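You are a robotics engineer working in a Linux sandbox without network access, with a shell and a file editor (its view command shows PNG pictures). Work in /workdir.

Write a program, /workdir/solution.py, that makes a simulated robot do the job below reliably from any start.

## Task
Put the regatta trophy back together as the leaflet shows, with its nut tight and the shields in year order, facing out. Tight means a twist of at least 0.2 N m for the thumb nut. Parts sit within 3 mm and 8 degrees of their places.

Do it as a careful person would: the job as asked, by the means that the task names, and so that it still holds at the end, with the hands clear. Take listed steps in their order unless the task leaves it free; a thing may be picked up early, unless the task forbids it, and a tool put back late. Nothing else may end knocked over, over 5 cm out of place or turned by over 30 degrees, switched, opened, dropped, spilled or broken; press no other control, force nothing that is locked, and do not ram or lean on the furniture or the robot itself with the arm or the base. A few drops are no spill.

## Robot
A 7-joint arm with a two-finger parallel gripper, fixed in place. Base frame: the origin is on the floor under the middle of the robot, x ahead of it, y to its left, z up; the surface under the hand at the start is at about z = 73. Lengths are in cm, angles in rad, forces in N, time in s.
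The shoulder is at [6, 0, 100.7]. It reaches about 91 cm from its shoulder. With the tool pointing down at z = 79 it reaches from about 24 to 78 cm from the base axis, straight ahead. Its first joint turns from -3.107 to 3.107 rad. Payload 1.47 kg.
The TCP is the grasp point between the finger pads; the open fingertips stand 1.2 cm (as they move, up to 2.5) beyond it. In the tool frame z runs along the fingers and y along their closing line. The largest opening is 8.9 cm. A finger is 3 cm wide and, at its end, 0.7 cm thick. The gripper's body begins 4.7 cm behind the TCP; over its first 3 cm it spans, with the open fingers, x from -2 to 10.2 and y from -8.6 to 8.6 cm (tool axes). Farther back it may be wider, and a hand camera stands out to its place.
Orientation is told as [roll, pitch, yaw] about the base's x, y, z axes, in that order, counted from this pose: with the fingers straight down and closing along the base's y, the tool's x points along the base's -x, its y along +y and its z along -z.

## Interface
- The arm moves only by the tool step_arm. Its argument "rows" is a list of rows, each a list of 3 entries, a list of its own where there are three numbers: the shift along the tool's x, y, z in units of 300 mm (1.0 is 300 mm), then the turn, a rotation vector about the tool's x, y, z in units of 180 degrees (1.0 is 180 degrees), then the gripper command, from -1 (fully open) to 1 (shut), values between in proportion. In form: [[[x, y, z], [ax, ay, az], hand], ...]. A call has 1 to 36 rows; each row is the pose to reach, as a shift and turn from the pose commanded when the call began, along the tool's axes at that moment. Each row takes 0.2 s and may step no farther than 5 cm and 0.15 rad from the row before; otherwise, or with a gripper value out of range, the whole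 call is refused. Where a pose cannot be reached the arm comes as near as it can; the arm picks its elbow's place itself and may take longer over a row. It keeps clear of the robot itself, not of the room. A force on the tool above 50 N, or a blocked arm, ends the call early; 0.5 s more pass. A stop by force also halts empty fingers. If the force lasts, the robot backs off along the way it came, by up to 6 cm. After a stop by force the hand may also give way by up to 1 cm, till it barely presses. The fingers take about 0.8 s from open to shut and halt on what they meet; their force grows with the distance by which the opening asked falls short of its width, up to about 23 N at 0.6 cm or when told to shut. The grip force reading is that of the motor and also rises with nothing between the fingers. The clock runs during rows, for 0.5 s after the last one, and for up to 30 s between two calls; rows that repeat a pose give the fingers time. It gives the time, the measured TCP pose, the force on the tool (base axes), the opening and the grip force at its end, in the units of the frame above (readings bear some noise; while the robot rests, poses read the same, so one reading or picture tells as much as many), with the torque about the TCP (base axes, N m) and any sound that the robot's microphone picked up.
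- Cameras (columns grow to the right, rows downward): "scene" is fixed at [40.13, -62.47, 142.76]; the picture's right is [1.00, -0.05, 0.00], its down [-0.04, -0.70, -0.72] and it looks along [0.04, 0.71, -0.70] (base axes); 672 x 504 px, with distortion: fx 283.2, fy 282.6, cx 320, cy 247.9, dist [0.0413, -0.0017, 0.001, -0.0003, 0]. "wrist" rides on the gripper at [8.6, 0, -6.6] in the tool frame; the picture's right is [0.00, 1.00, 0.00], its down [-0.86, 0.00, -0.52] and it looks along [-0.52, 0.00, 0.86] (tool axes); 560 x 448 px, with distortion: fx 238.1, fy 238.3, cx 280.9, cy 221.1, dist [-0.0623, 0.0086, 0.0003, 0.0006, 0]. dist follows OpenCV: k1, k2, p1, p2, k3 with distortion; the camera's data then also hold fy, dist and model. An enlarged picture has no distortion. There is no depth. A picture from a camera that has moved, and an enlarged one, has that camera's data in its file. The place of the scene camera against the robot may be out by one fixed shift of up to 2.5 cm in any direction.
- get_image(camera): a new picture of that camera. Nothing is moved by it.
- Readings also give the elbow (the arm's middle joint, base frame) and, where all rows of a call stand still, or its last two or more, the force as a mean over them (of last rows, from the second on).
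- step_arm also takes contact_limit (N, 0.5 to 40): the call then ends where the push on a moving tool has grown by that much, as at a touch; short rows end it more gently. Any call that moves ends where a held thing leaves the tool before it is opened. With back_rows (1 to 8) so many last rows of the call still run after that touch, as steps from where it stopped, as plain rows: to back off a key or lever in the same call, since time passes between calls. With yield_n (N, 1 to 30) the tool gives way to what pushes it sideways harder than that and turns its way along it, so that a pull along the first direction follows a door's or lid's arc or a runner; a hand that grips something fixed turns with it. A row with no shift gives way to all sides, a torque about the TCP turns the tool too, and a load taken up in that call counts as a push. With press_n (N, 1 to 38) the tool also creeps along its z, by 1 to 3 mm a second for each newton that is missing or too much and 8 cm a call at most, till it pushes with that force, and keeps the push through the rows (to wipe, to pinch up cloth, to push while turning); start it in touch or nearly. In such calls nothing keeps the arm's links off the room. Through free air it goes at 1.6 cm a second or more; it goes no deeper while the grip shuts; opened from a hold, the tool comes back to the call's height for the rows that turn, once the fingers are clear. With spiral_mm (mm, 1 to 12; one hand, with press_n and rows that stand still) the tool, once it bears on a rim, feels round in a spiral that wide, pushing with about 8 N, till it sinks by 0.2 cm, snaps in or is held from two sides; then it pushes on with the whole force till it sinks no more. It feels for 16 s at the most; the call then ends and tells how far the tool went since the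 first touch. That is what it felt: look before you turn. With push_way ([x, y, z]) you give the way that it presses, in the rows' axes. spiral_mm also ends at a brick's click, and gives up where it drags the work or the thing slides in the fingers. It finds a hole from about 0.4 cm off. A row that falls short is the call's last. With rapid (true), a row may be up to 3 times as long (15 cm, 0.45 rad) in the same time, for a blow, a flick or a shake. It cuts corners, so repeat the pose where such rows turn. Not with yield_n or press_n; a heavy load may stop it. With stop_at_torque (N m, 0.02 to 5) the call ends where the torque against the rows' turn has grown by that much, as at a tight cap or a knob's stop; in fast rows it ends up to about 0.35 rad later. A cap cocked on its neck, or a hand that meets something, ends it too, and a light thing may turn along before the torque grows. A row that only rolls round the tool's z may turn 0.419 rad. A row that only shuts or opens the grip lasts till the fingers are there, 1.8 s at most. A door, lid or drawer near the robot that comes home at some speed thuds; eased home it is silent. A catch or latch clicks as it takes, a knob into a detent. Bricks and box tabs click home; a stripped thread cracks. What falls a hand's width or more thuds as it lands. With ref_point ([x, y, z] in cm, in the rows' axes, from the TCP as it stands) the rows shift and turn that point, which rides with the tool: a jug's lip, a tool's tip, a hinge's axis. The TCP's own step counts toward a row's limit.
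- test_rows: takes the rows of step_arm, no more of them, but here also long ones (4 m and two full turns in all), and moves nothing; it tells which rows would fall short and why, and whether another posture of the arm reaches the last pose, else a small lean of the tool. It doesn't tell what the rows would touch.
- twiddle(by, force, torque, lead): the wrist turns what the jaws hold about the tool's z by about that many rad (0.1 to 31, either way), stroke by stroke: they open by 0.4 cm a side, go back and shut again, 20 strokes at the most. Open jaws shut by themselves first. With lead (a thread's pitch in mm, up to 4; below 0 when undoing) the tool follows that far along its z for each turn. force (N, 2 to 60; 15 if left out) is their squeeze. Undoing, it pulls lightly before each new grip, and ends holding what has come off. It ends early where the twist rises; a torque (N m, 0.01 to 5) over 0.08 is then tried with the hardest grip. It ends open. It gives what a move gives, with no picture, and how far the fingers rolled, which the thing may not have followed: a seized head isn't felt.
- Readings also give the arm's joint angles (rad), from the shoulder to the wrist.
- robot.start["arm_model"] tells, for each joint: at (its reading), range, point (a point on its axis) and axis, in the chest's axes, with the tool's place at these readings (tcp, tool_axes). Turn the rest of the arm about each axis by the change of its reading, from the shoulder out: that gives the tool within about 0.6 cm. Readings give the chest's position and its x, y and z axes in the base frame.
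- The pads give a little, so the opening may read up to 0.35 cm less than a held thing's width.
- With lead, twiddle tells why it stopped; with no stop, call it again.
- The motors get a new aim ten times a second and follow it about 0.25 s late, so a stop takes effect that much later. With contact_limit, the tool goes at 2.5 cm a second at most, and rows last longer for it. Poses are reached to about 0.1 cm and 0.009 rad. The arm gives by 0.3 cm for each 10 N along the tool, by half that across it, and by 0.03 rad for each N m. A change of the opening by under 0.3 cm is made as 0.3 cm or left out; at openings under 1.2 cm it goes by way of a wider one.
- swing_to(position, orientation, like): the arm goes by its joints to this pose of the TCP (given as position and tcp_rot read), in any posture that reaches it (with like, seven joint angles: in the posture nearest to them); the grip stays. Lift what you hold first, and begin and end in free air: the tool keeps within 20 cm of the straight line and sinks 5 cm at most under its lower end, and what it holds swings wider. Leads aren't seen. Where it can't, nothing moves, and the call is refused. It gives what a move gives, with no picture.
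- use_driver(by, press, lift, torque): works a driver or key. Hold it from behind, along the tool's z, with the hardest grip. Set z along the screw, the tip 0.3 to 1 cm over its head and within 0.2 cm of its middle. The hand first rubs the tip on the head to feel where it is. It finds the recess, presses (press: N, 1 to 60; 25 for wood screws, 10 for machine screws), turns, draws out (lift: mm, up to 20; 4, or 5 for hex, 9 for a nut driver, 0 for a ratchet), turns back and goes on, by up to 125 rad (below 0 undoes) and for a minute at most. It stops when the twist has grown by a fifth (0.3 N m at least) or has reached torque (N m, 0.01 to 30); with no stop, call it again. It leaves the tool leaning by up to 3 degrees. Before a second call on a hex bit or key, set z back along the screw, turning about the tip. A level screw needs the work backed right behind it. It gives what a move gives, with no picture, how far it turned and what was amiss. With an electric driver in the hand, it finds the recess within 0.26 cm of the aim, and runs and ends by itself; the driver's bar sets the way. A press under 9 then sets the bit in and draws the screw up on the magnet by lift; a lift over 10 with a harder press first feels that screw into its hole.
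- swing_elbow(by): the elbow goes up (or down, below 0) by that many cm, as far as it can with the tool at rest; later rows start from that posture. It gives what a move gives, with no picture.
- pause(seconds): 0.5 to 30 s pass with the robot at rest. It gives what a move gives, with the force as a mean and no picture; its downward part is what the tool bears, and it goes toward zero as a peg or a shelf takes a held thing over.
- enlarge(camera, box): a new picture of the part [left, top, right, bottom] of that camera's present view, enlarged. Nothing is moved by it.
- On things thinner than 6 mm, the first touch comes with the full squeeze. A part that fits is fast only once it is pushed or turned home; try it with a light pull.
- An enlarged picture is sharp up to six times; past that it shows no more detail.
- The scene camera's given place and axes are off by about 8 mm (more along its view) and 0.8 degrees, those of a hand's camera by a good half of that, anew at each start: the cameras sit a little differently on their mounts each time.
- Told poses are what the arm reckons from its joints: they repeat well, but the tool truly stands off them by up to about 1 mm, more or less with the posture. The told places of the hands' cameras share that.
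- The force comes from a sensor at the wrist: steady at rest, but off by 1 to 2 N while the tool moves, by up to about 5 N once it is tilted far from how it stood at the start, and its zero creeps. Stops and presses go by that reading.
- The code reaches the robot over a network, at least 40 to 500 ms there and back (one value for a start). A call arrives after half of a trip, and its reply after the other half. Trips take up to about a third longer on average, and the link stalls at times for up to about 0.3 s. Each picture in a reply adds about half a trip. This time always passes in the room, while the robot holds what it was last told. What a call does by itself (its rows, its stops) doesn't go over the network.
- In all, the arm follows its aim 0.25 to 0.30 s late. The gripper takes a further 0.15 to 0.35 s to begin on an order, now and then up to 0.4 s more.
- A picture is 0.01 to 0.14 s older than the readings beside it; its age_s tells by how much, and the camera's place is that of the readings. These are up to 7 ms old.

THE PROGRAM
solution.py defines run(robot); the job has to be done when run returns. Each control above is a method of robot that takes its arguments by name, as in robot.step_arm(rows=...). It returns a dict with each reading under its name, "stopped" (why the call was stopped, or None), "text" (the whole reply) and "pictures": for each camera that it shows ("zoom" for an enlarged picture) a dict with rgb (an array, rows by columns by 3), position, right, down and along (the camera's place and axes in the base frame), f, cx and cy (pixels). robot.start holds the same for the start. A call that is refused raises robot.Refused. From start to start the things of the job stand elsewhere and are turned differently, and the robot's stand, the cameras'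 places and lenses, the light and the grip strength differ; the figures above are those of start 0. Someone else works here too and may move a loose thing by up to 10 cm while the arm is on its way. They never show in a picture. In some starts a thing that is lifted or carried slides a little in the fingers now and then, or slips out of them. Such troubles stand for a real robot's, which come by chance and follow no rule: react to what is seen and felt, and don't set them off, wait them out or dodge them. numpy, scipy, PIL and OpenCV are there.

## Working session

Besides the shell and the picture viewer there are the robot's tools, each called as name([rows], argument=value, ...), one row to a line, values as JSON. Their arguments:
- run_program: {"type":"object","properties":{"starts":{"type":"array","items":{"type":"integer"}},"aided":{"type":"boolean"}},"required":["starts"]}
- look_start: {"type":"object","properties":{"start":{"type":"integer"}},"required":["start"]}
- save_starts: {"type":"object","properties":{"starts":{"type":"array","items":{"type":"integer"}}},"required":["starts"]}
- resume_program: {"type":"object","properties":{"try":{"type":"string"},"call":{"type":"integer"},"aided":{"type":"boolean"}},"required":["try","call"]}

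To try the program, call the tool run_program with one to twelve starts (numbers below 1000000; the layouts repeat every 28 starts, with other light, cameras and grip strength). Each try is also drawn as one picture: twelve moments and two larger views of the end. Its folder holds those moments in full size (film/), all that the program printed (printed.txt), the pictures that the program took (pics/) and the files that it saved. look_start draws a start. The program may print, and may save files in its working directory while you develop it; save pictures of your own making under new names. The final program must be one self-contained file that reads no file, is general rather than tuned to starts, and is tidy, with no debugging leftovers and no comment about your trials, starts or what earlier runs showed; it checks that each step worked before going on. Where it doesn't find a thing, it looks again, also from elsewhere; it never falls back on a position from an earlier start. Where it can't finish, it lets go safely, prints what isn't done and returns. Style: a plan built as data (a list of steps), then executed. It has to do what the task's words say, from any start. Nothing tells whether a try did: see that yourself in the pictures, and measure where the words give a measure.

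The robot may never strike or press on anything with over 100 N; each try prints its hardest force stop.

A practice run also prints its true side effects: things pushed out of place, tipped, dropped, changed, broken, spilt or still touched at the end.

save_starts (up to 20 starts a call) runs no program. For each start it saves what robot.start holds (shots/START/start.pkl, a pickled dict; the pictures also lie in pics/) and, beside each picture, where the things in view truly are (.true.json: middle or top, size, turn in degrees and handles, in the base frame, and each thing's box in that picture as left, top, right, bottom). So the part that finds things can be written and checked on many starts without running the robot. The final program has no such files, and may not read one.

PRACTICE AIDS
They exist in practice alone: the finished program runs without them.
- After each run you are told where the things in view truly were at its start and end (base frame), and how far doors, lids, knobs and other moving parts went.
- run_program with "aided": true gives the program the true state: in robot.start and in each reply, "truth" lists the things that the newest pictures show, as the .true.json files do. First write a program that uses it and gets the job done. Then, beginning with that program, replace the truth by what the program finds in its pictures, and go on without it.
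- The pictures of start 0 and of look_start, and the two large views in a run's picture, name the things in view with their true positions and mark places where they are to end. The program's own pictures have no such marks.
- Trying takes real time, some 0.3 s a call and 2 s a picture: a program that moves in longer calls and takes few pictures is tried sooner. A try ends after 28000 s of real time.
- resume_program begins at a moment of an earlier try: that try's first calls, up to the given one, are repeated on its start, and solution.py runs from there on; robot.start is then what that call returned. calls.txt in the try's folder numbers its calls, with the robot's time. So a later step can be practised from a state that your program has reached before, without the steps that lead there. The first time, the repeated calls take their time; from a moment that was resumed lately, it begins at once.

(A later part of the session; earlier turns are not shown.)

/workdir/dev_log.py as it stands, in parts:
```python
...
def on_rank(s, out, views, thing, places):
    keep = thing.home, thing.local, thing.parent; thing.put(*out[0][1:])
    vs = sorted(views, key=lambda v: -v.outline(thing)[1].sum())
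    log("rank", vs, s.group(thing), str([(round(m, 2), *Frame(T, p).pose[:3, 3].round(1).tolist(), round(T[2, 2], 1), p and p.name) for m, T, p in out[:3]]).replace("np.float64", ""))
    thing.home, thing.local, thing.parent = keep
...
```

```bash
cd /workdir && grep -n "yellow" runs/021_start21/printed.txt | head -30 | cut -c1-260; sed -n '/yellow shield c/,+16p' runs/021_start21/printed.txt | head -24 | cut -c1-220
```

```text
67:yellow shield c 178 t 341.6 cpu 48
70:  036_conf_yellow c 187 [0.85, 0.87] [-0.01 -0.02  0.01] [-0.5 -0.  -0.6] true-off [ 0.2 -0.  -0.1]
71:  037_conf_yellow c 190 [0.85, 0.81] [-0.01 -0.03  0.01] [-0.5 -0.   0.3] true-off [ 0.2 -0.  -0.1]
75:the yellow shield has slipped out of the fingers; trying again
76:  038_rank_yellow c 204 [0.77, 0.73] [(0.81, 38.1, 53.5, 77.1, (1.0), 'plinth'), (0.64, 43.5, 18.8, 75.8, (0.9), 'strip'), (0.63, 38.1, 53.6, 77.0, (1.0), 'plinth')] true-off [ 3.5 -2.2 -0.7]
77:  039_rank_yellow c 212 [0.58, 0.63] [(0.63, 38.1, 53.6, 77.0, (1.0), 'plinth'), (0.62, 38.1, 53.6, 76.8, (1.0), 'plinth'), (0.61, 38.3, 53.9, 76.7, (1.0), 'plinth')] true-off [ 3.3 -2.5 -0.6]
78:  single_out yellow shield True [37.9 53.7 77.1] [-0.01 -0.01  1.  ]
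79:yellow shield c 212 t 407.2 cpu 54
82:  040_conf_yellow c 219 [0.72, 0.82] [-0.02 -0.06 -0.  ] [-2.8 -0.  -1.5] true-off [ 3.3 -2.5 -0.6]
83:  041_conf_yellow c 222 [0.76, 0.78] [-0.03 -0.09 -0.  ] [-2.8 -0.  -1. ] true-off [ 3.3 -2.6 -0.7]
84:the yellow shield is not between the fingers; trying again
85:  042_rank_yellow c 234 [0.71, 0.79] [(0.76, 38.0, 53.6, 77.6, (1.0), 'plinth'), (0.72, 38.0, 53.6, 77.0, (1.0), 'plinth'), (0.64, 38.3, 53.9, 77.7, (1.0), 'plinth')] true-off [ 3.4 -2.5 -1.2]
86:  043_rank_yellow c 242 [0.59, 0.72] [(0.64, 38.0, 53.7, 77.0, (1.0), 'plinth'), (0.63, 38.1, 53.6, 77.5, (1.0), 'plinth'), (0.61, 38.2, 54.0, 77.2, (1.0), 'plinth')] true-off [ 3.4 -2.6 -0.6]
87:  single_out yellow shield True [37.9 53.7 77. ] [ 0.01 -0.    1.  ]
88:yellow shield c 242 t 463.4 cpu 60
91:  044_conf_yellow c 249 [0.68, 0.83] [ 0.03 -0.   -0.01] [-2.2  0.  -2.9] true-off [ 3.4 -2.6 -0.6]
92:  045_conf_yellow c 252 [0.75, 0.79] [ 0.01 -0.04  0.  ] [-2.5  0.  -3.1] true-off [ 3.4 -2.6 -0.6]
93:the yellow shield is not between the fingers; trying again
94:  046_rank_yellow c 264 [0.62, 0.78] [(0.67, 38.0, 53.6, 77.0, (1.0), 'plinth'), (0.66, 38.0, 53.6, 77.5, (1.0), 'plinth'), (0.65, 38.2, 54.0, 77.7, (1.0), 'plinth')] true-off [ 3.4 -2.5 -0.6]
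95:  047_rank_yellow c 272 [0.59, 0.73] [(0.64, 38.0, 53.7, 77.0, (1.0), 'plinth'), (0.63, 38.0, 53.7, 77.3, (1.0), 'plinth'), (0.56, 38.2, 54.0, 77.3, (1.0), 'plinth')] true-off [ 3.4 -2.6 -0.6]
96:  single_out yellow shield True [37.9 53.7 77. ] [ 0.03 -0.    1.  ]
97:yellow shield c 272 t 520.2 cpu 66
100:  048_conf_yellow c 279 [0.68, 0.84] [0.01 0.02 0.  ] [-0.5 -0.  -2.4] true-off [ 3.4 -2.6 -0.5]
101:  049_conf_yellow c 282 [0.74, 0.79] [-0.03 -0.03  0.01] [-1.8 -0.  -2.5] true-off [ 3.4 -2.6 -0.5]
102:the yellow shield is not between the fingers; trying again
103:  050_rank_yellow c 294 [0.62, 0.72] [(0.67, 38.0, 53.7, 76.9, (1.0), 'plinth'), (0.67, 38.2, 54.0, 77.7, (1.0), 'plinth'), (0.67, 38.0, 53.7, 77.4, (1.0), 'plinth')] true-off [ 3.4 -2.6 -0.5]
104:  051_rank_yellow c 302 [0.58, 0.65] [(0.63, 38.0, 53.7, 77.3, (1.0), 'plinth'), (0.62, 38.0, 53.7, 77.0, (1.0), 'plinth'), (0.56, 38.2, 54.0, 77.2, (1.0), 'plinth')] true-off [ 3.4 -2.6 -0.9]
105:  052_rank_yellow c 310 [0.56, 0.85] [(0.61, 37.9, 53.8, 77.0, (1.0), 'plinth'), (0.57, 38.0, 53.8, 77.2, (1.0), 'plinth'), (0.54, 38.1, 53.9, 77.4, (1.0), 'plinth')] true-off [ 3.5 -2.7 -0.6]
106:  single_out yellow shield True [37.9 53.8 77. ] [0.06 0.03 1.  ]
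107:yellow shield c 310 t 593.2 cpu 73
yellow shield c 178 t 341.6 cpu 48
  grip w 0.4 lean 0 cost 0.03 rise 4.5 [0.5 0.1 0.  2.4 0.  0.7 1.2]
   centre [ 8.73  0.   -6.76] bias [-0.14  0.07 -0.04]
  036_conf_yellow c 187 [0.85, 0.87] [-0.01 -0.02  0.01] [-0.5 -0.  -0.6] true-off [ 0.2 -0.  -0.1]
  037_conf_yellow c 190 [0.85, 0.81] [-0.01 -0.03  0.01] [-0.5 -0.   0.3] true-off [ 0.2 -0.  -0.1]
  ## faked slide 2.07 turn 0.0 overlap left 0.67; true hold [0.03 0.03 2.06] -0.0
  spot plinth [ 4.2 -4.5  3.4] 1.0 short 0.0 lean 0 cost 0.12 rise 4.5 [ 1.   0.7  0.   1.5 -0.   1.  -1.4]
    swing_to c 195 [45.11, 36.05, 89.42] [0.1, 0.2, 0.0] w 0.0  the held thing left the tool; the commanded pose is now the measured o ['heard: thud']
the yellow shield has slipped out of the fingers; trying again
  038_rank_yellow c 204 [0.77, 0.73] [(0.81, 38.1, 53.5, 77.1, (1.0), 'plinth'), (0.64, 43.5, 18.8, 75.8, (0.9), 'strip'), (0.63, 38.1, 53.6, 77.0, (1.0), 'plinth')] true-off [ 3.5 -2.2 -0.7]
  039_rank_yellow c 212 [0.58, 0.63] [(0.63, 38.1, 53.6, 77.0, (1.0), 'plinth'), (0.62, 38.1, 53.6, 76.8, (1.0), 'plinth'), (0.61, 38.3, 53.9, 76.7, (1.0), 'plinth')] true-off [ 3.3 -2.5 -0.6]
  single_out yellow shield True [37.9 53.7 77.1] [-0.01 -0.01  1.  ]
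yellow shield c 212 t 407.2 cpu 54
  grip w 0.4 lean 1 cost 0.04 rise 4.5 [ 1.   0.6  0.   1.5 -0.   1.  -1.5]
   centre [ 8.73  0.   -6.76] bias [-0.05 -0.02 -0.02]
  040_conf_yellow c 219 [0.72, 0.82] [-0.02 -0.06 -0.  ] [-2.8 -0.  -1.5] true-off [ 3.3 -2.5 -0.6]
  041_conf_yellow c 222 [0.76, 0.78] [-0.03 -0.09 -0.  ] [-2.8 -0.  -1. ] true-off [ 3.3 -2.6 -0.7]
yellow shield c 242 t 463.4 cpu 60
  grip w 0.4 lean 1 cost 0.2 rise 6.0 [ 1.   0.6  0.   1.5  0.   1.  -1.5]
   centre [ 8.73  0.   -6.76] bias [-0.01 -0.02 -0.01]
  044_conf_yellow c 249 [0.68, 0.83] [ 0.03 -0.   -0.01] [-2.2  0.  -2.9] true-off [ 3.4 -2.6 -0.6]
  045_conf_yellow c 252 [0.75, 0.79] [ 0.01 -0.04  0.  ] [-2.5  0.  -3.1] true-off [ 3.4 -2.6 -0.6]
the yellow shield is not between the fingers; trying again
  046_rank_yellow c 264 [0.62, 0.78] [(0.67, 38.0, 53.6, 77.0, (1.0), 'plinth'), (0.66, 38.0, 53.6, 77.5, (1.0), 'plinth'), (0.65, 38.2, 54.0, 77.7, (1.0), 'plinth')] true-off [ 3.4 -2.5 -0.6]
```

View /workdir/runs/021_start21/038_rank_yellow.jpg

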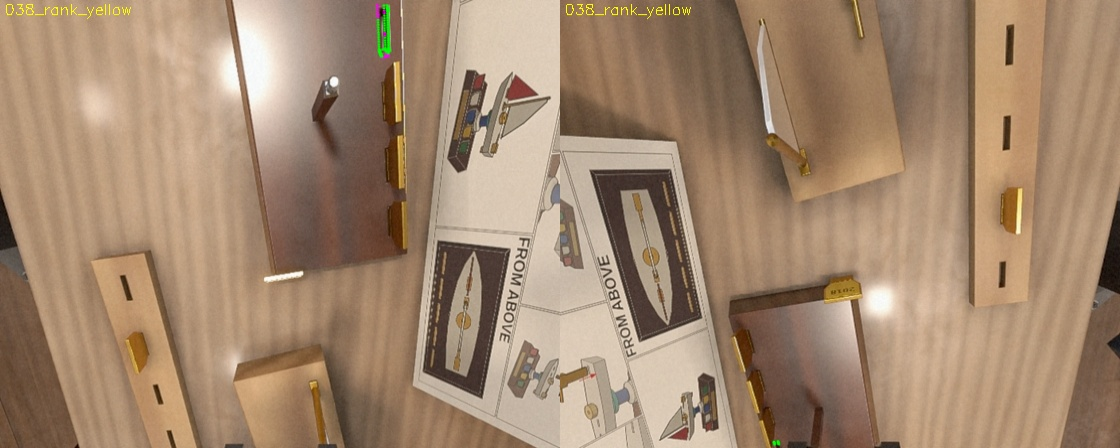

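```bash
cd /workdir && for d in runs/01[6-9]_start* runs/02[01]_start*; do grep -B2 -A4 "slipped out" $d/printed.txt | grep -v "^--" | grep "left the tool\|slipped\|single_out\|faked" | sed "s/the held thing left the tool.*o \[/ [/; s/; trying again//" | cut -c1-120 | tr '\n' '|' | sed 's/  */ /g' | awk -v d=${d#runs/} -v e="$(grep -h 'together\|Not done' $d/printed.txt | cut -c1-30)" 'length($0)>0{print d, e, ":", $0}'; done
```

```text
017_start13 Not done: blue shield, white s :  swing_to c 76 [50.51, 11.14, 89.08] [-0.1, -0.8, 0.0] w 0.0 the held thing left the tool; the commanded pose is now|the blue shield has slipped out of the fingers| single_out blue shield True [47.5 5.5 73.2] [ 0. -1. -0.]|
017_start9 The trophy is together. :  step_arm c 389 [-4.33, 59.82, 80.5] [-0.3, 0.8, -0.9] w 0.0 stopped in row 6: the held thing left the tool; the com|the thumb nut has slipped out of the fingers| single_out thumb nut True [-4.6 55.9 74.5] [ 0. 0. -1.]|
018_start1 The trophy is together. :  step_arm c 137 [51.47, 15.13, 83.03] [0.3, 0.0, 0.2] w 0.0 stopped in row 6: the held thing left the tool; the comm|the red shield has slipped out of the fingers| single_out red shield True [51.4 15.2 75. ] [-0.01 -0. 1. ]| step_arm c 317 [32.75, 34.7, 80.71] [-0.3, 0.2, 0.6] w 3.31 stopped in row 6: the held thing left the tool; the com|the bell foot has slipped out of the fingers| single_out bell foot True [33.1 35. 73.1] [-0. -0. 1.]|
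018_start14 Not done: mainsail, jib. :  step_arm c 257 [39.46, 37.62, 93.15] [-0.1, -0.2, 0.6] w 0.0 stopped in row 1: the held thing left the tool; the co|the bell foot has slipped out of the fingers| single_out bell foot True [34.4 44. 76.6] [-0. 0. 1.]|
018_start2 The trophy is together. :  step_arm c 267 [17.79, 70.29, 78.49] [-0.5, -1.1, 1.1] w 2.48 stopped in row 3: the held thing left the tool; the c|the bell foot has slipped out of the fingers| single_out bell foot True [18.6 70.8 73.2] [0. 0. 1.]|
018_start8 The trophy is together. : the bell foot has slipped out of the fingers| single_out bell foot True [64. 22.5 78.3] [-0.01 0. 1. ]|
019_start20 Not done: bell foot, column, s :  step_arm c 136 [51.13, 18.43, 83.0] [-0.1, 0.3, 0.0] w 0.0 stopped in row 6: the held thing left the tool; the comm|the red shield has slipped out of the fingers| single_out red shield True [51.1 18.3 75.3] [ 0. -0.06 1. ]|
019_start21 Not done: blue shield, white s : the blue shield has slipped out of the fingers|
020_start18 The trophy is together. :  ## faked slide 1.93 turn 0.0 overlap left 0.76; true hold [-0.03 0.05 1.93] -0.0| step_arm c 151 [56.44, 15.96, 84.47] [-0.4, -0.1, 0.2] w 0.0 stopped in row 6: the held thing left the tool; the co|the red shield has slipped out of the fingers| single_out red shield True [56.4 15.9 75.3] [ 0.01 -0.1 0.99]| ## faked slide 0.62 turn -3.2 overlap left 0.73; true hold [-0. 0.08 0.72] 3.2| step_arm c 475 [65.11, 18.9, 86.21] [-1.2, 0.1, 0.3] w 0.0 stopped in row 6: the held thing left the tool; the comm|the rudder has slipped out of the fingers| single_out rudder True [65. 18.9 77.6] [-0.05 0.01 1. ]| ## faked slide 2.33 turn 0.0 overlap left 3.95; true hold [-0.57 -0.05 2.28] -0.0| step_arm c 575 [73.55, 19.55, 94.28] [-1.5, -0.3, 0.5] w 0.0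 stopped in row 9: the held thing left the tool; the co|the jib has slipped out of the fingers| single_out jib True [73.9 19.4 77.4] [0. 0.01 1. ]|
020_start20 The trophy is together. :  ## faked slide 0.65 turn -8.9 overlap left 1.96; true hold [-0.31 0.04 0.56] 8.9| step_arm c 75 [54.59, 14.63, 83.49] [0.0, 0.2, -0.7] w 0.0 stopped in row 6: the held thing left the tool; the comm|the blue shield has slipped out of the fingers| single_out blue shield True [55.2 14.6 75. ] [-0.02 -0.06 1. ]|
020_start21 Not done: rudder, mainsail, ji :  swing_to c 156 [51.17, 29.95, 95.31] [-0.1, 0.3, -0.1] w 0.0 ['heard: thud']|the red shield has slipped out of the fingers| single_out red shield True [49.7 34.1 73.2] [ 0. -1. -0.]| step_arm c 535 [32.51, 51.71, 94.27] [-0.6, 0.7, 1.6] w 0.0 spiral stopped in row 3: the held thing left the tool; t|the rudder has slipped out of the fingers|
021_start0 The trophy is together. :  ## faked slide 0.65 turn 6.9 overlap left 2.16; true hold [-0.12 -0.05 0.66] -6.9| step_arm c 103 [33.97, 27.04, 83.14] [-0.3, 0.0, 0.0] w 0.0 stopped in row 6: the held thing left the tool; the com|the white shield has slipped out of the fingers| single_out white shield True [34. 27.2 75.3] [-0.01 -0. 1. ]| ## faked slide 0.37 turn 7.6 overlap left 6.02; true hold [-0.04 0.05 0.42] -7.6| step_arm c 519 [67.88, 20.97, 91.28] [-1.0, 0.0, -0.3] w 0.0 stopped in row 8: the held thing left the tool; the co|the jib has slipped out of the fingers| single_out jib True [68.2 20.8 77.3] [0. 0. 1.]|
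021_start21 Not done: yellow shield, green :  swing_to c 195 [45.11, 36.05, 89.42] [0.1, 0.2, 0.0] w 0.0 ['heard: thud']|the yellow shield has slipped out of the fingers| single_out yellow shield True [37.9 53.7 77.1] [-0.01 -0.01 1. ]|
```

```bash
cd /workdir && head -40 runs/021_start17/printed.txt | cut -c1-230; for r in 018 019 020 021; do grep -h "00[1-3]_rank" runs/${r}_start*/printed.txt | sed 's/^ *00._rank_//; s/ c [0-9]* \[[0-9.]*\] \[(/ /; s/,.*), (\(0\.[0-9]*\),.*), (.*/ \1/' | tr '\n' '|'; echo; done
```

```text
  001_rank_plinth c 23 [0.56] [(0.61, 51.3, 44.6, 73.0, (1.0), None), (0.58, 51.5, 44.8, 73.0, (1.0), None), (0.49, 49.3, 43.0, 73.0, (1.0), None)] true-off [-0.6  0.2 -0. ]
  002_rank_leaflet c 23 [0.88] [(0.88, 62.5, 58.4, 73.0, (1.0), None), (0.6, 66.6, -28.7, 73.0, (1.0), None), (0.58, 55.4, -41.5, 73.0, (1.0), None)]
  003_rank_block c 23 [0.89] [(0.84, 67.2, 25.8, 73.0, (1.0), None), (0.5, 67.1, 25.9, 73.0, (1.0), None), (0.42, 65.7, 23.9, 73.0, (1.0), None)]
  calibrated the pictures of the plinth do not agree [-0.15  0.2  -0.58] [-0.2 -0.   0.4] c 47
the pictures of the plinth do not agree; trying again
  004_rank_plinth c 72 [0.85] [(0.86, 50.3, 44.9, 73.0, (1.0), None), (0.65, 51.2, 45.8, 73.0, (1.0), None), (0.54, 52.4, 8.0, 73.0, (1.0), None)] true-off [ 0.4 -0.1 -0. ]
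  005_rank_leaflet c 72 [0.59] [(0.6, 47.7, 45.5, 73.0, (1.0), None), (0.54, 40.1, 26.2, 73.0, (1.0), None), (0.53, 41.9, 25.6, 73.0, (1.0), None)]
  006_rank_block c 72 [0.77] [(0.78, 66.9, 26.1, 73.0, (1.0), None), (0.45, 66.8, 26.2, 73.0, (1.0), None), (0.42, 62.1, 48.4, 73.0, (1.0), None)]
  calibrated the pictures of the plinth do not agree [ 0.05  0.01 -0.39] [-0.2  0.3  0. ] c 72
the pictures of the plinth do not agree; trying again
  007_rank_plinth c 74 [0.0] [(0.0, -34.9, -79.8, 73.0, (1.0), None), (0.0, -32.2, -79.8, 73.0, (1.0), None), (0.0, -34.9, -79.8, 73.0, (1.0), None)]
the plinth is not in sight; trying again
  008_rank_plinth c 80 [0.53] [(0.53, 57.3, -24.1, 73.0, (1.0), None), (0.49, 57.3, -24.2, 73.0, (1.0), None), (0.46, 64.0, -8.0, 73.0, (1.0), None)] true-off [-6.6 68.9 -0. ]
  009_rank_leaflet c 80 [0.73] [(0.73, 56.2, -47.1, 73.0, (1.0), None), (0.73, 51.3, -42.6, 73.0, (1.0), None), (0.67, 45.9, -36.7, 73.0, (1.0), None)]
  010_rank_block c 80 [0.2] [(0.44, 6.6, 1.5, 73.0, (1.0), None), (0.43, 77.8, -63.6, 73.0, (1.0), None), (0.4, 6.7, 1.7, 73.0, (1.0), None)]
the block is not in sight; trying again
  011_rank_plinth c 98 [0.87] [(0.87, 50.9, 45.0, 73.0, (1.0), None), (0.63, 51.3, 44.7, 73.0, (1.0), None), (0.48, 49.2, 42.8, 73.0, (1.0), None)] true-off [-0.2 -0.2 -0. ]
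  012_rank_leaflet c 98 [0.87] [(0.87, 62.2, 58.6, 73.0, (1.0), None), (0.54, -6.1, 73.6, 73.0, (1.0), None), (0.53, -11.1, 78.6, 73.0, (1.0), None)]
  013_rank_block c 98 [0.88] [(0.83, 67.2, 25.8, 73.0, (1.0), None), (0.49, 67.1, 26.0, 73.0, (1.0), None), (0.44, 91.9, 45.2, 73.0, (1.0), None)]
  calibrated None [ 0.25  0.35 -0.46] [-0.2  0.1  0.3] c 122
  014_rank_strip c 122 [0.87] [(0.83, 48.2, 21.8, 73.0, (1.0), None), (0.83, 48.2, 21.8, 73.0, (1.0), None), (0.43, 49.4, 7.1, 73.0, (1.0), None)]
  015_rank_strip c 130 [0.92] [(0.87, 48.1, 21.8, 73.0, (1.0), None), (0.87, 48.1, 21.8, 73.0, (1.0), None), (0.2, 49.4, 7.3, 73.0, (1.0), None)] true-off [0.1 0.  0. ]
  single_out strip True [48.1 21.8 73. ] [ 0. -0.  1.]
  016_rank_hull c 130 [0.91] [(0.92, 20.9, 45.8, 73.0, (1.0), None), (0.7, 22.1, 43.7, 73.0, (1.0), None), (0.59, 23.2, 41.7, 73.0, (1.0), None)] true-off [ 0.  -0.1  0. ]
  017_rank_sea c 130 [0.87] [((0.87), 11.8, 62.6, 73.0, (1.0), None), ((0.42), 34.9, 38.9, 73.0, (1.0), None), ((0.37), 33.0, 62.0, 73.0, (1.0), None)] true-off [-0.1 -0.1  0. ]
  018_rank_round c 130 [0.84] [((0.83), 33.1, 61.7, 73.0, (1.0), None), ((0.56), 34.7, 38.7, 73.0, (1.0), None), ((0.5), -8.3, 79.2, 73.0, (1.0), None)] true-off [-0.  -0.1 -0. ]
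  019_rank_bell c 130 [0.84] [((0.84), 34.9, 39.0, 73.0, (1.0), None), ((0.49), 76.6, 15.8, 73.0, (1.0), None), ((0.46), 48.8, 98.7, 73.0, (1.0), None)] true-off [-0.1  0.   0. ]
  020_rank_column c 130 [0.84] [((0.84), 29.7, 32.2, 73.0, (1.0), None), ((0.41), 4.8, 89.6, 73.0, (1.0), None), ((0.4), 42.8, 106.7, 73.0, (1.0), None)] true-off [-0. -0.  0.]
  021_rank_thumb c 130 [0.89] [((0.89), 21.3, 73.4, 73.0, (1.0), None), ((0.35), 104.0, 43.6, 73.0, (1.0), None), ((0.31), 87.7, 27.3, 73.0, (1.0), None)] true-off [-0.1 -0.1 -0. ]
  022_conf_strip c 134 [0.77] 
   face [-11.2  -0.1   2. ] [(0.01, -1, [0.51, -1.8])]
   face [-5.6 -0.   2. ] [(0.01, -1, [0.52, -1.88])]
   face [ 0. -0.  2.] [(0.01, -1, [0.52, -1.85])]
   face [ 5.6 -0.   2. ] [(0.01, -1, [0.55, -2.0])]
   face [11.2 -0.1  2. ] [(0.01, -1, [0.57, -2.12])]
  023_conf_strip c 140 [0.82]  true-off [ 0.  -0.1 -0. ]
   face [-11.2   0.1   2. ] [(0.01, 1, [0.51, -1.81]), (0.48, -1, [-0.02, 0.37])]
   face [-5.6  0.1  2. ] [(0.01, 1, [0.52, -1.9]), (0.42, -1, [1.29, -0.44])]
   face [-0.  0.  2.] [(0.01, 1, [0.52, -1.89]), (0.61, -1, [0.37, -2.46])]
   face [5.6 0.1 2. ] [(0.01, 1, [0.55, -2.05]), (0.47, -1, [-0.53, -0.83])]
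plinth 0.82 0.67|leaflet 0.73 0.51|block 0.64 0.39|plinth 0.84 0.61|leaflet 0.89 0.56|block 0.77 0.47|plinth 0.84 0.6|leaflet 0.77 0.55|block 0.76 0.42|plinth 0.84 0.57|leaflet 0.88 0.62|block 0.8 0.45|plinth 0.86 0.62|leaflet 0.88 0.58|block 0.8 0.51|plinth 0.84 0.59|leaflet 0.83 0.59|block 0.79 0.5|plinth 0.82 0.55|leaflet 0.74 0.57|block 0.72 0.39|plinth 0.75 0.62|leaflet 0.67 0.52|block 0.62 0.4|plinth 0.77 0.56|leaflet 0.77 0.6|block 0.7 0.45|plinth 0.8 0.62|leaflet 0.79 0.58|block 0.75 0.42|plinth 0.86 0.71|leaflet 0.78 0.62|block 0.73 0.45|plinth 0.85 0.66|leaflet 0.9 0.58|block 0.79 0.48|
plinth 0.84 0.6|leaflet 0.88 0.53|block 0.79 0.46|plinth 0.84 0.61|leaflet 0.89 0.59|block 0.81 0.51|plinth 0.87 0.59|leaflet 0.85 0.64|block 0.76 0.49|plinth 0.77 0.58|leaflet 0.69 0.55|block 0.64 0.42|plinth 0.85 0.65|leaflet 0.87 0.54|block 0.73 0.42|plinth 0.89 0.67|leaflet 0.82 0.59|block 0.81 0.5|plinth 0.84 0.62|leaflet 0.82 0.57|block 0.78 0.46|plinth 0.87 0.63|leaflet 0.89 0.59|block 0.79 0.5|plinth 0.83 0.59|leaflet 0.86 0.63|block 0.77 0.48|plinth 0.84 0.57|leaflet 0.78 0.59|block 0.73 0.46|plinth 0.86 0.52|leaflet 0.84 0.57|block 0.8 0.45|plinth 0.82 0.55|leaflet 0.73 0.56|block 0.7 0.41|
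plinth 0.85 0.57|leaflet 0.91 0.55|block 0.79 0.46|plinth 0.84 0.66|leaflet 0.92 0.57|block 0.76 0.45|plinth 0.86 0.57|leaflet 0.88 0.6|block 0.78 0.45|plinth 0.88 0.63|leaflet 0.89 0.58|block 0.79 0.49|plinth 0.85 0.64|leaflet 0.91 0.58|block 0.79 0.46|plinth 0.81 0.62|leaflet 0.86 0.52|block 0.75 0.46|
plinth 0.82 0.6|leaflet 0.88 0.59|block 0.78 0.49|plinth 0.61 0.58|leaflet 0.88 0.6|block 0.84 0.5|plinth 0.87 0.65|leaflet 0.89 0.58|block 0.79 0.5|plinth 0.85 0.66|leaflet 0.91 0.56|block 0.79 0.45|plinth 0.87 0.64|leaflet 0.91 0.63|block 0.83 0.48|plinth 0.85 0.67|leaflet 0.84 0.55|block 0.76 0.43|
```

View /workdir/runs/021_start17/001_rank_plinth.jpg

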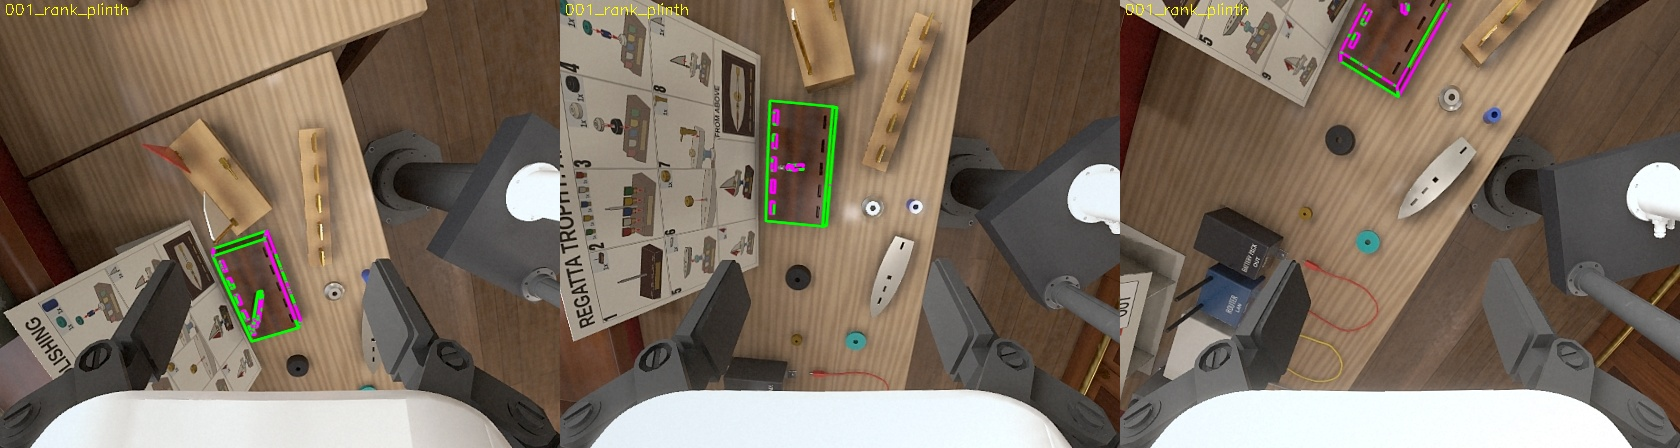

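View /workdir/runs/021_start21/039_rank_yellow.jpg

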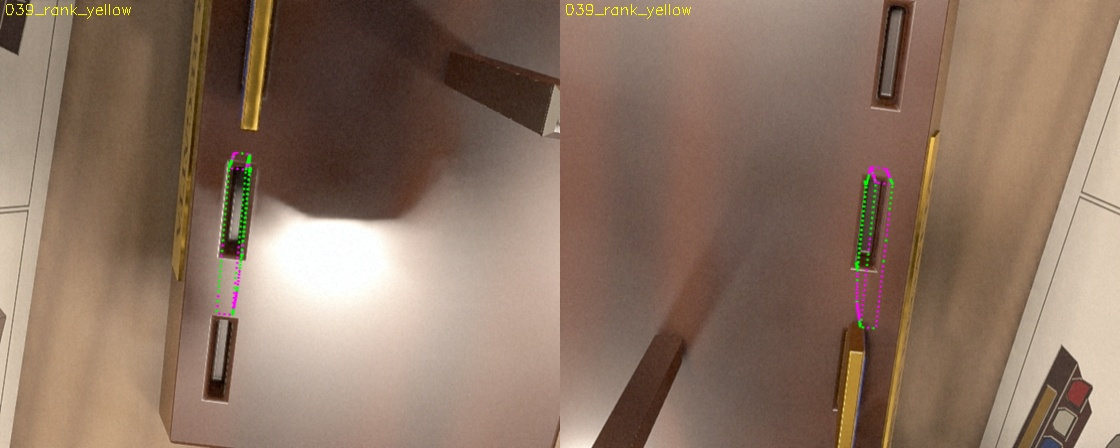

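```bash
cd /workdir && cat src/c_shape.py; grep -h -B1 "single_out.*True" runs/01[7-9]_start*/printed.txt runs/02*/printed.txt | grep rank | grep -v strip | sed 's/^ *[0-9]*_rank_//; s/ c [0-9]* / /; s/np.float64//g' | cut -c1-150
```

```text
# ---------------------------------------------------------------- shapes

def box(x, y, z):
    """Corners of a box; each argument is a range, or half of a width about zero."""
    x, y, z = [r if np.ndim(r) else (-r, r) for r in (x, y, z)]
    return np.array([(a, b, c) for a in x for b in y for c in z], float)


def circle(radius, z, count=48):
    a = (np.arange(count) + 0.5) * 2 * np.pi / count
    return np.c_[radius * np.cos(a), radius * np.sin(a), np.full(count, z)]


def turned(*profile, count=48):
    """A solid of revolution about z through these (radius, height) pairs."""
    return np.vstack([circle(radius, z, count) for radius, z in profile])


def plate(outline, half_thickness):
    """A plate in the x-z plane."""
    return np.array([(x, y, z) for x, z in outline for y in (-half_thickness, half_thickness)], float)


def oblong(x, y, half_x, half_y, z):
    return np.array([(x + a * half_x, y + b * half_y, z) for a, b in ((-1, -1), (1, -1), (1, 1), (-1, 1))])


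class Shape:
    """Convex solids and closed lines drawn on them, with points along all their edges."""

    def __init__(self, solids, marks=(), spacing=0.25):
        self.corners = [np.array(points, float) for points in solids]
        self.planes, edges = [], []
        for points in self.corners:
            hull = ConvexHull(points)
            self.planes.append(np.unique(hull.equations.round(5), axis=0))
            normals = hull.equations[:, :3]
            for i, (face, beside) in enumerate(zip(hull.simplices, hull.neighbors)):
                for k, j in enumerate(beside):
                    bend = normals[i] @ normals[j]
                    if j > i and bend < 0.9998:
                        a, b = points[np.delete(face, k)]
                        edges.append((a, b, normals[i], normals[j], bend < 0.93))
        for loop, normal in marks:
            edges += [(a, b, normal, normal, True) for a, b in zip(loop, np.roll(loop, -1, axis=0))]
        rows = []
        for a, b, first, second, sharp in edges:
            length = np.linalg.norm(b - a)
            count = max(1, round(length / spacing))
            rows += [np.r_[a + (b - a) * (k + 0.5) / count, (b - a) / length, first, second, sharp,
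                           length / count] for k in range(count)]
        rows = np.array(rows)
        self.points, self.along, self.first, self.second = np.split(rows[:, :12], 4, axis=1)
        self.sharp, self.lengths = rows[:, 12] > 0, rows[:, 13]
        self.vertices = np.vstack(self.corners)
        self.middle = (self.vertices.min(0) + self.vertices.max(0)) / 2
        self.radius = np.linalg.norm(self.vertices - self.middle, axis=1).max()

    def hides(self, points, eye, margin=-0.02):
        """Which of these points lie behind the shape as seen from the eye (shape's frame)."""
        hidden = np.zeros(len(points), bool)
        aside = np.linalg.norm(np.cross(unit(points - eye), self.middle - eye), axis=1)
        near = np.flatnonzero(aside < self.radius + margin)
        for planes in self.planes if len(near) else ():
            start = points[near] @ planes[:, :3].T + planes[:, 3] - margin
            rate = (eye - points[near]) @ planes[:, :3].T
            rate[np.abs(rate) < 1e-9] = 1e-9
            enter = np.where(rate < 0, -start / rate, 0.0).max(axis=1)
            leave = np.where(rate > 0, -start / rate, 1.0).min(axis=1)
            hidden[near] |= np.maximum(enter, 0.0) < np.minimum(leave, 1.0)
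        return hidden

    def seen_from(self, eye):
        """Indices of the edge points that show from the eye (shape's frame)."""
        sight = unit(eye - self.points)
        a, b = (sight * self.first).sum(1), (sight * self.second).sum(1)
        index = np.flatnonzero(np.where(self.sharp, np.maximum(a, b) > 0.02, a * b < 0))
        return index[~self.hides(self.points[index], eye)]

    def distance(self, points, most):
        """About how near these points (shape's frame) come to the shape, if nearer than `most`."""
        for corners, planes in zip(self.corners, self.planes):
            near = points[((points > corners.min(0) - most) & (points < corners.max(0) + most)).all(1)]
            if len(near):
                most = min(most, (near @ planes[:, :3].T + planes[:, 3]).max(axis=1).min())
        return float(most)


def underside(shape, T):
    """The height of the lowest point of a shape at this pose."""
    return float(apply(T, shape.vertices)[:, 2].min())


def distance_between(first, A, second, B, most):
    """About how near two shapes at these poses come to each other, if nearer than `most`."""
    D = inverse(A) @ B
    if np.linalg.norm(apply(D, second.middle) - first.middle) > first.radius + second.radius + most:
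        return most
    most = first.distance(apply(D, second.points), most)
    return second.distance(apply(inverse(D), first.points), most)


thumb [0.83] [((0.91), 10.6, 78.5, 73.1, (1.0), None)] true-off [-0.1  0.  -0.1]
column [0.84] [((0.85), 39.1, 60.6, 73.1, (1.0), None)] true-off [-0.1  0.1 -0.1]
mainsail [0.77, 0.57] [(0.82, 42.2, 42.0, 86.4, (1.0), 'hull'), (0.81, 42.2, 42.0, 86.4, (1.0), 'hull')] true-off [-0.1  0.1 -0.2]
thumb [0.83] [((0.9), -4.6, 55.9, 74.4, (-1.0), None), ((0.81), -4.6, 55.9, 73.0, (1.0), None)] true-off [ 0.  -0.1  0. ]
thumb [0.85] [((0.9), -5.8, 55.3, 74.4, (-1.0), None), ((0.79), -5.8, 55.3, 73.0, (1.0), None)]
round [0.74] [((0.74), 8.0, 63.8, 73.0, (1.0), None), ((0.55), 8.1, 63.8, 74.8, (-1.0), None)] true-off [0.1 0.  0. ]
bell [0.78] [((0.8), 33.1, 35.0, 73.0, (1.0), None), ((0.59), 33.1, 35.0, 74.6, (-1.0), None)] true-off [0.1 0.  0. ]
thumb [0.88] [((0.92), 10.6, 78.5, 73.1, (1.0), None)] true-off [-0.1  0.  -0.1]
bell [0.52] [((0.76), 32.3, 78.2, 73.0, (1.0), None), ((0.18), 32.4, 76.3, 73.0, (1.0), None)] true-off [-0.1 -0.  -0. ]
bell [0.47] [((0.86), 28.2, 75.6, 73.0, (1.0), None), ((0.23), 28.2, 75.5, 74.6, (-1.0), None)] true-off [-0.1  0.   0. ]
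bell [0.63] [((0.83), 34.4, 44.0, 76.4, (1.0), None), ((0.64), 34.4, 44.0, 78.0, (-1.0), None), ((0.34), 36.8, 46.5, 78.7, (0.0), None)] true-off [0. 
column [0.88] [((0.9), 12.6, 74.6, 73.1, (1.0), None), ((-0.06), 14.5, 72.8, 73.1, (1.0), None)] true-off [ 0.2  0.1 -0.1]
bell [0.43] [((0.83), 18.6, 70.8, 73.0, (1.0), None), ((0.5), 18.6, 70.7, 74.6, (-1.0), None)] true-off [0.1 0.1 0. ]
round [0.74] [((0.74), 35.5, 68.7, 73.1, (1.0), None)] true-off [ 0.   0.1 -0.1]
bell [0.86] [((0.86), 16.5, 70.7, 73.1, (1.0), None)] true-off [ 0.1  0.1 -0.1]
column [0.88] [((0.86), 21.7, 62.7, 73.1, (1.0), None)] true-off [ 0.   0.1 -0.1]
round [0.52] [((0.74), 39.2, 63.2, 73.0, (1.0), None), ((0.44), 39.2, 63.1, 74.8, (-1.0), None)] true-off [0.1 0.1 0. ]
bell [0.42] [((0.79), 16.5, 70.6, 73.1, (1.0), None)] true-off [-0.   0.2 -0.1]
column [0.45] [((0.85), 26.4, 69.1, 73.1, (1.0), None)] true-off [-0.   0.1 -0.1]
round [0.68] [((0.72), 18.1, 74.7, 73.1, (1.0), None)] true-off [ 0.1 -0.  -0.1]
column [0.87] [((0.87), 8.4, 64.0, 73.1, (1.0), None)] true-off [ 0.  -0.1 -0.1]
round [0.67] [((0.7), 19.7, 71.5, 73.1, (1.0), None)] true-off [ 0.1  0.  -0.1]
column [0.83] [((0.78), 14.7, 53.3, 73.1, (1.0), None)] true-off [ 0.1  0.  -0.1]
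thumb [0.82] [((0.84), 3.1, 68.8, 73.1, (1.0), None)] true-off [ 0.1 -0.  -0.1]
bell [0.81] [((0.88), 52.5, 42.5, 73.0, (1.0), None), ((0.62), 52.5, 42.5, 74.6, (-1.0), None)] true-off [-0. -0.  0.]
bell [0.79] [((0.9), 53.6, 45.2, 73.0, (1.0), None), ((0.62), 53.6, 45.2, 74.6, (-1.0), None)] true-off [ 0. -0.  0.]
bell [0.86, 0.72] [((0.91), 64.0, 22.5, 78.4, (1.0), 'plinth'), ((-0.24), 63.9, 22.6, 80.4, (1.0), 'plinth')] true-off [-0.  -0.  -0.2]
sea [0.87] [((0.87), 12.8, 68.6, 73.1, (1.0), None)] true-off [ 0.1  0.1 -0.1]
bell [0.51] [((0.84), 25.2, 68.9, 73.1, (1.0), None)] true-off [ 0.1  0.1 -0.1]
column [0.5] [((0.86), 40.8, 66.0, 73.1, (1.0), None)] true-off [ 0.   0.1 -0.1]
hull [0.89] [(0.91, 4.3, 57.5, 73.0, (1.0), None), (0.52, 5.9, 55.7, 73.0, (1.0), None), (0.3, 7.0, 54.5, 73.0, (1.0), None)] true-off [-0. -0.  0.]
column [0.45] [((0.88), 5.0, 70.9, 73.0, (1.0), None)] true-off [-0.1 -0.1 -0. ]
column [0.87] [((0.88), 15.6, 65.3, 73.1, (1.0), None)] true-off [ 0.   0.1 -0.1]
thumb [0.76] [((0.93), 17.5, 72.2, 73.1, (1.0), None)] true-off [ 0.1  0.  -0.1]
hull [0.9] [(0.93, 13.7, 35.8, 73.1, (1.0), None), (0.53, 12.2, 37.7, 73.1, (1.0), None), (0.3, 15.5, 33.9, 73.1, (1.0), None)] true-off [ 0.1  0.2 -0
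round [0.67] [((0.73), 35.5, 68.7, 73.1, (1.0), None)] true-off [ 0.   0.1 -0.1]
bell [0.81] [((0.84), 16.6, 70.7, 73.1, (1.0), None)] true-off [ 0.   0.1 -0.1]
column [0.87] [((0.87), 21.7, 62.7, 73.1, (1.0), None)] true-off [ 0.   0.1 -0.1]
bell [0.8] [((0.9), 8.4, 65.5, 73.0, (1.0), None), ((0.59), 8.4, 65.5, 74.6, (-1.0), None), ((0.16), 4.9, 68.1, 74.6, (-1.0), None)] true-off [0.  0.1
round [0.7] [((0.71), 37.9, 12.0, 73.0, (1.0), None), ((0.51), 37.9, 12.0, 74.8, (-1.0), None)] true-off [0.  0.1 0. ]
rudder [0.73, 0.73] [(0.78, 65.0, 18.9, 77.7, (1.0), 'block'), (0.48, 65.0, 18.9, 77.9, (1.0), 'block'), (0.33, 64.2, 18.1, 81.5, (1.0), 'block')] tru
jib [0.77, 0.54] [(0.82, 73.9, 19.4, 77.5, (1.0), 'block'), (0.82, 73.9, 19.4, 77.5, (1.0), 'block'), (0.4, 73.4, 18.9, 79.0, (1.0), 'block')] true-of
rudder [0.63] [(0.62, 44.7, 55.1, 73.6, (0.1), None), (0.47, 42.9, 57.2, 73.6, (0.1), None), (-0.04, 42.8, 53.5, 73.6, (0.1), None)] true-off [-0.7 -0
round [0.69] [((0.72), 41.9, 27.5, 73.0, (1.0), None), ((0.53), 41.9, 27.5, 74.8, (-1.0), None), ((0.11), 38.3, 26.3, 75.9, (0.0), None)] true-off [ 0
column [0.81] [((0.82), 39.1, 60.6, 73.1, (1.0), None), ((-0.16), 39.8, 58.9, 73.1, (1.0), None)] true-off [-0.1  0.1 -0.1]
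jib [0.84, 0.74] [(0.89, 68.1, 20.8, 77.3, (1.0), 'block'), (0.66, 68.2, 20.8, 77.9, (1.0), 'block'), (0.3, 67.8, 20.4, 78.7, (1.0), 'block')] true-of
yellow [0.58, 0.63] [(0.63, 38.1, 53.6, 77.0, (1.0), 'plinth'), (0.62, 38.1, 53.6, 76.8, (1.0), 'plinth'), (0.61, 38.3, 53.9, 76.7, (1.0), 'plinth')] 
yellow [0.59, 0.72] [(0.64, 38.0, 53.7, 77.0, (1.0), 'plinth'), (0.63, 38.1, 53.6, 77.5, (1.0), 'plinth'), (0.61, 38.2, 54.0, 77.2, (1.0), 'plinth')] 
yellow [0.59, 0.73] [(0.64, 38.0, 53.7, 77.0, (1.0), 'plinth'), (0.63, 38.0, 53.7, 77.3, (1.0), 'plinth'), (0.56, 38.2, 54.0, 77.3, (1.0), 'plinth')] 
yellow [0.56, 0.85] [(0.61, 37.9, 53.8, 77.0, (1.0), 'plinth'), (0.57, 38.0, 53.8, 77.2, (1.0), 'plinth'), (0.54, 38.1, 53.9, 77.4, (1.0), 'plinth')] 
yellow [0.57, 0.82] [(0.62, 37.9, 53.7, 77.4, (1.0), 'plinth'), (0.62, 37.9, 53.8, 77.0, (1.0), 'plinth'), (0.58, 38.1, 54.0, 77.3, (1.0), 'plinth')] 
yellow [0.58, 0.85] [(0.63, 38.0, 53.7, 77.8, (1.0), 'plinth'), (0.62, 37.9, 53.8, 77.2, (1.0), 'plinth'), (0.57, 38.2, 54.0, 77.5, (1.0), 'plinth')] 
yellow [0.59, 0.73] [(0.64, 38.0, 53.7, 78.2, (1.0), 'plinth'), (0.64, 38.0, 53.7, 78.0, (1.0), 'plinth'), (0.58, 38.1, 54.0, 78.2, (1.0), 'plinth')] 
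yellow [0.61, 0.74] [(0.66, 38.0, 53.7, 78.2, (1.0), 'plinth'), (0.64, 38.0, 53.7, 78.4, (1.0), 'plinth'), (0.55, 38.1, 54.0, 78.5, (1.0), 'plinth')] 
yellow [0.61, 0.79] [(0.66, 38.0, 53.7, 78.1, (1.0), 'plinth'), (0.65, 38.0, 53.7, 78.3, (1.0), 'plinth'), (0.61, 38.2, 54.0, 78.4, (1.0), 'plinth')] 
yellow [0.58, 0.67] [(0.63, 38.0, 53.7, 78.4, (1.0), 'plinth'), (0.62, 38.0, 53.7, 78.1, (1.0), 'plinth'), (0.6, 38.1, 54.0, 78.6, (1.0), 'plinth')] t
yellow [0.59, 0.69] [(0.64, 38.0, 53.7, 78.2, (1.0), 'plinth'), (0.63, 38.0, 53.7, 78.8, (1.0), 'plinth'), (0.59, 38.1, 54.0, 78.7, (1.0), 'plinth')] 
```

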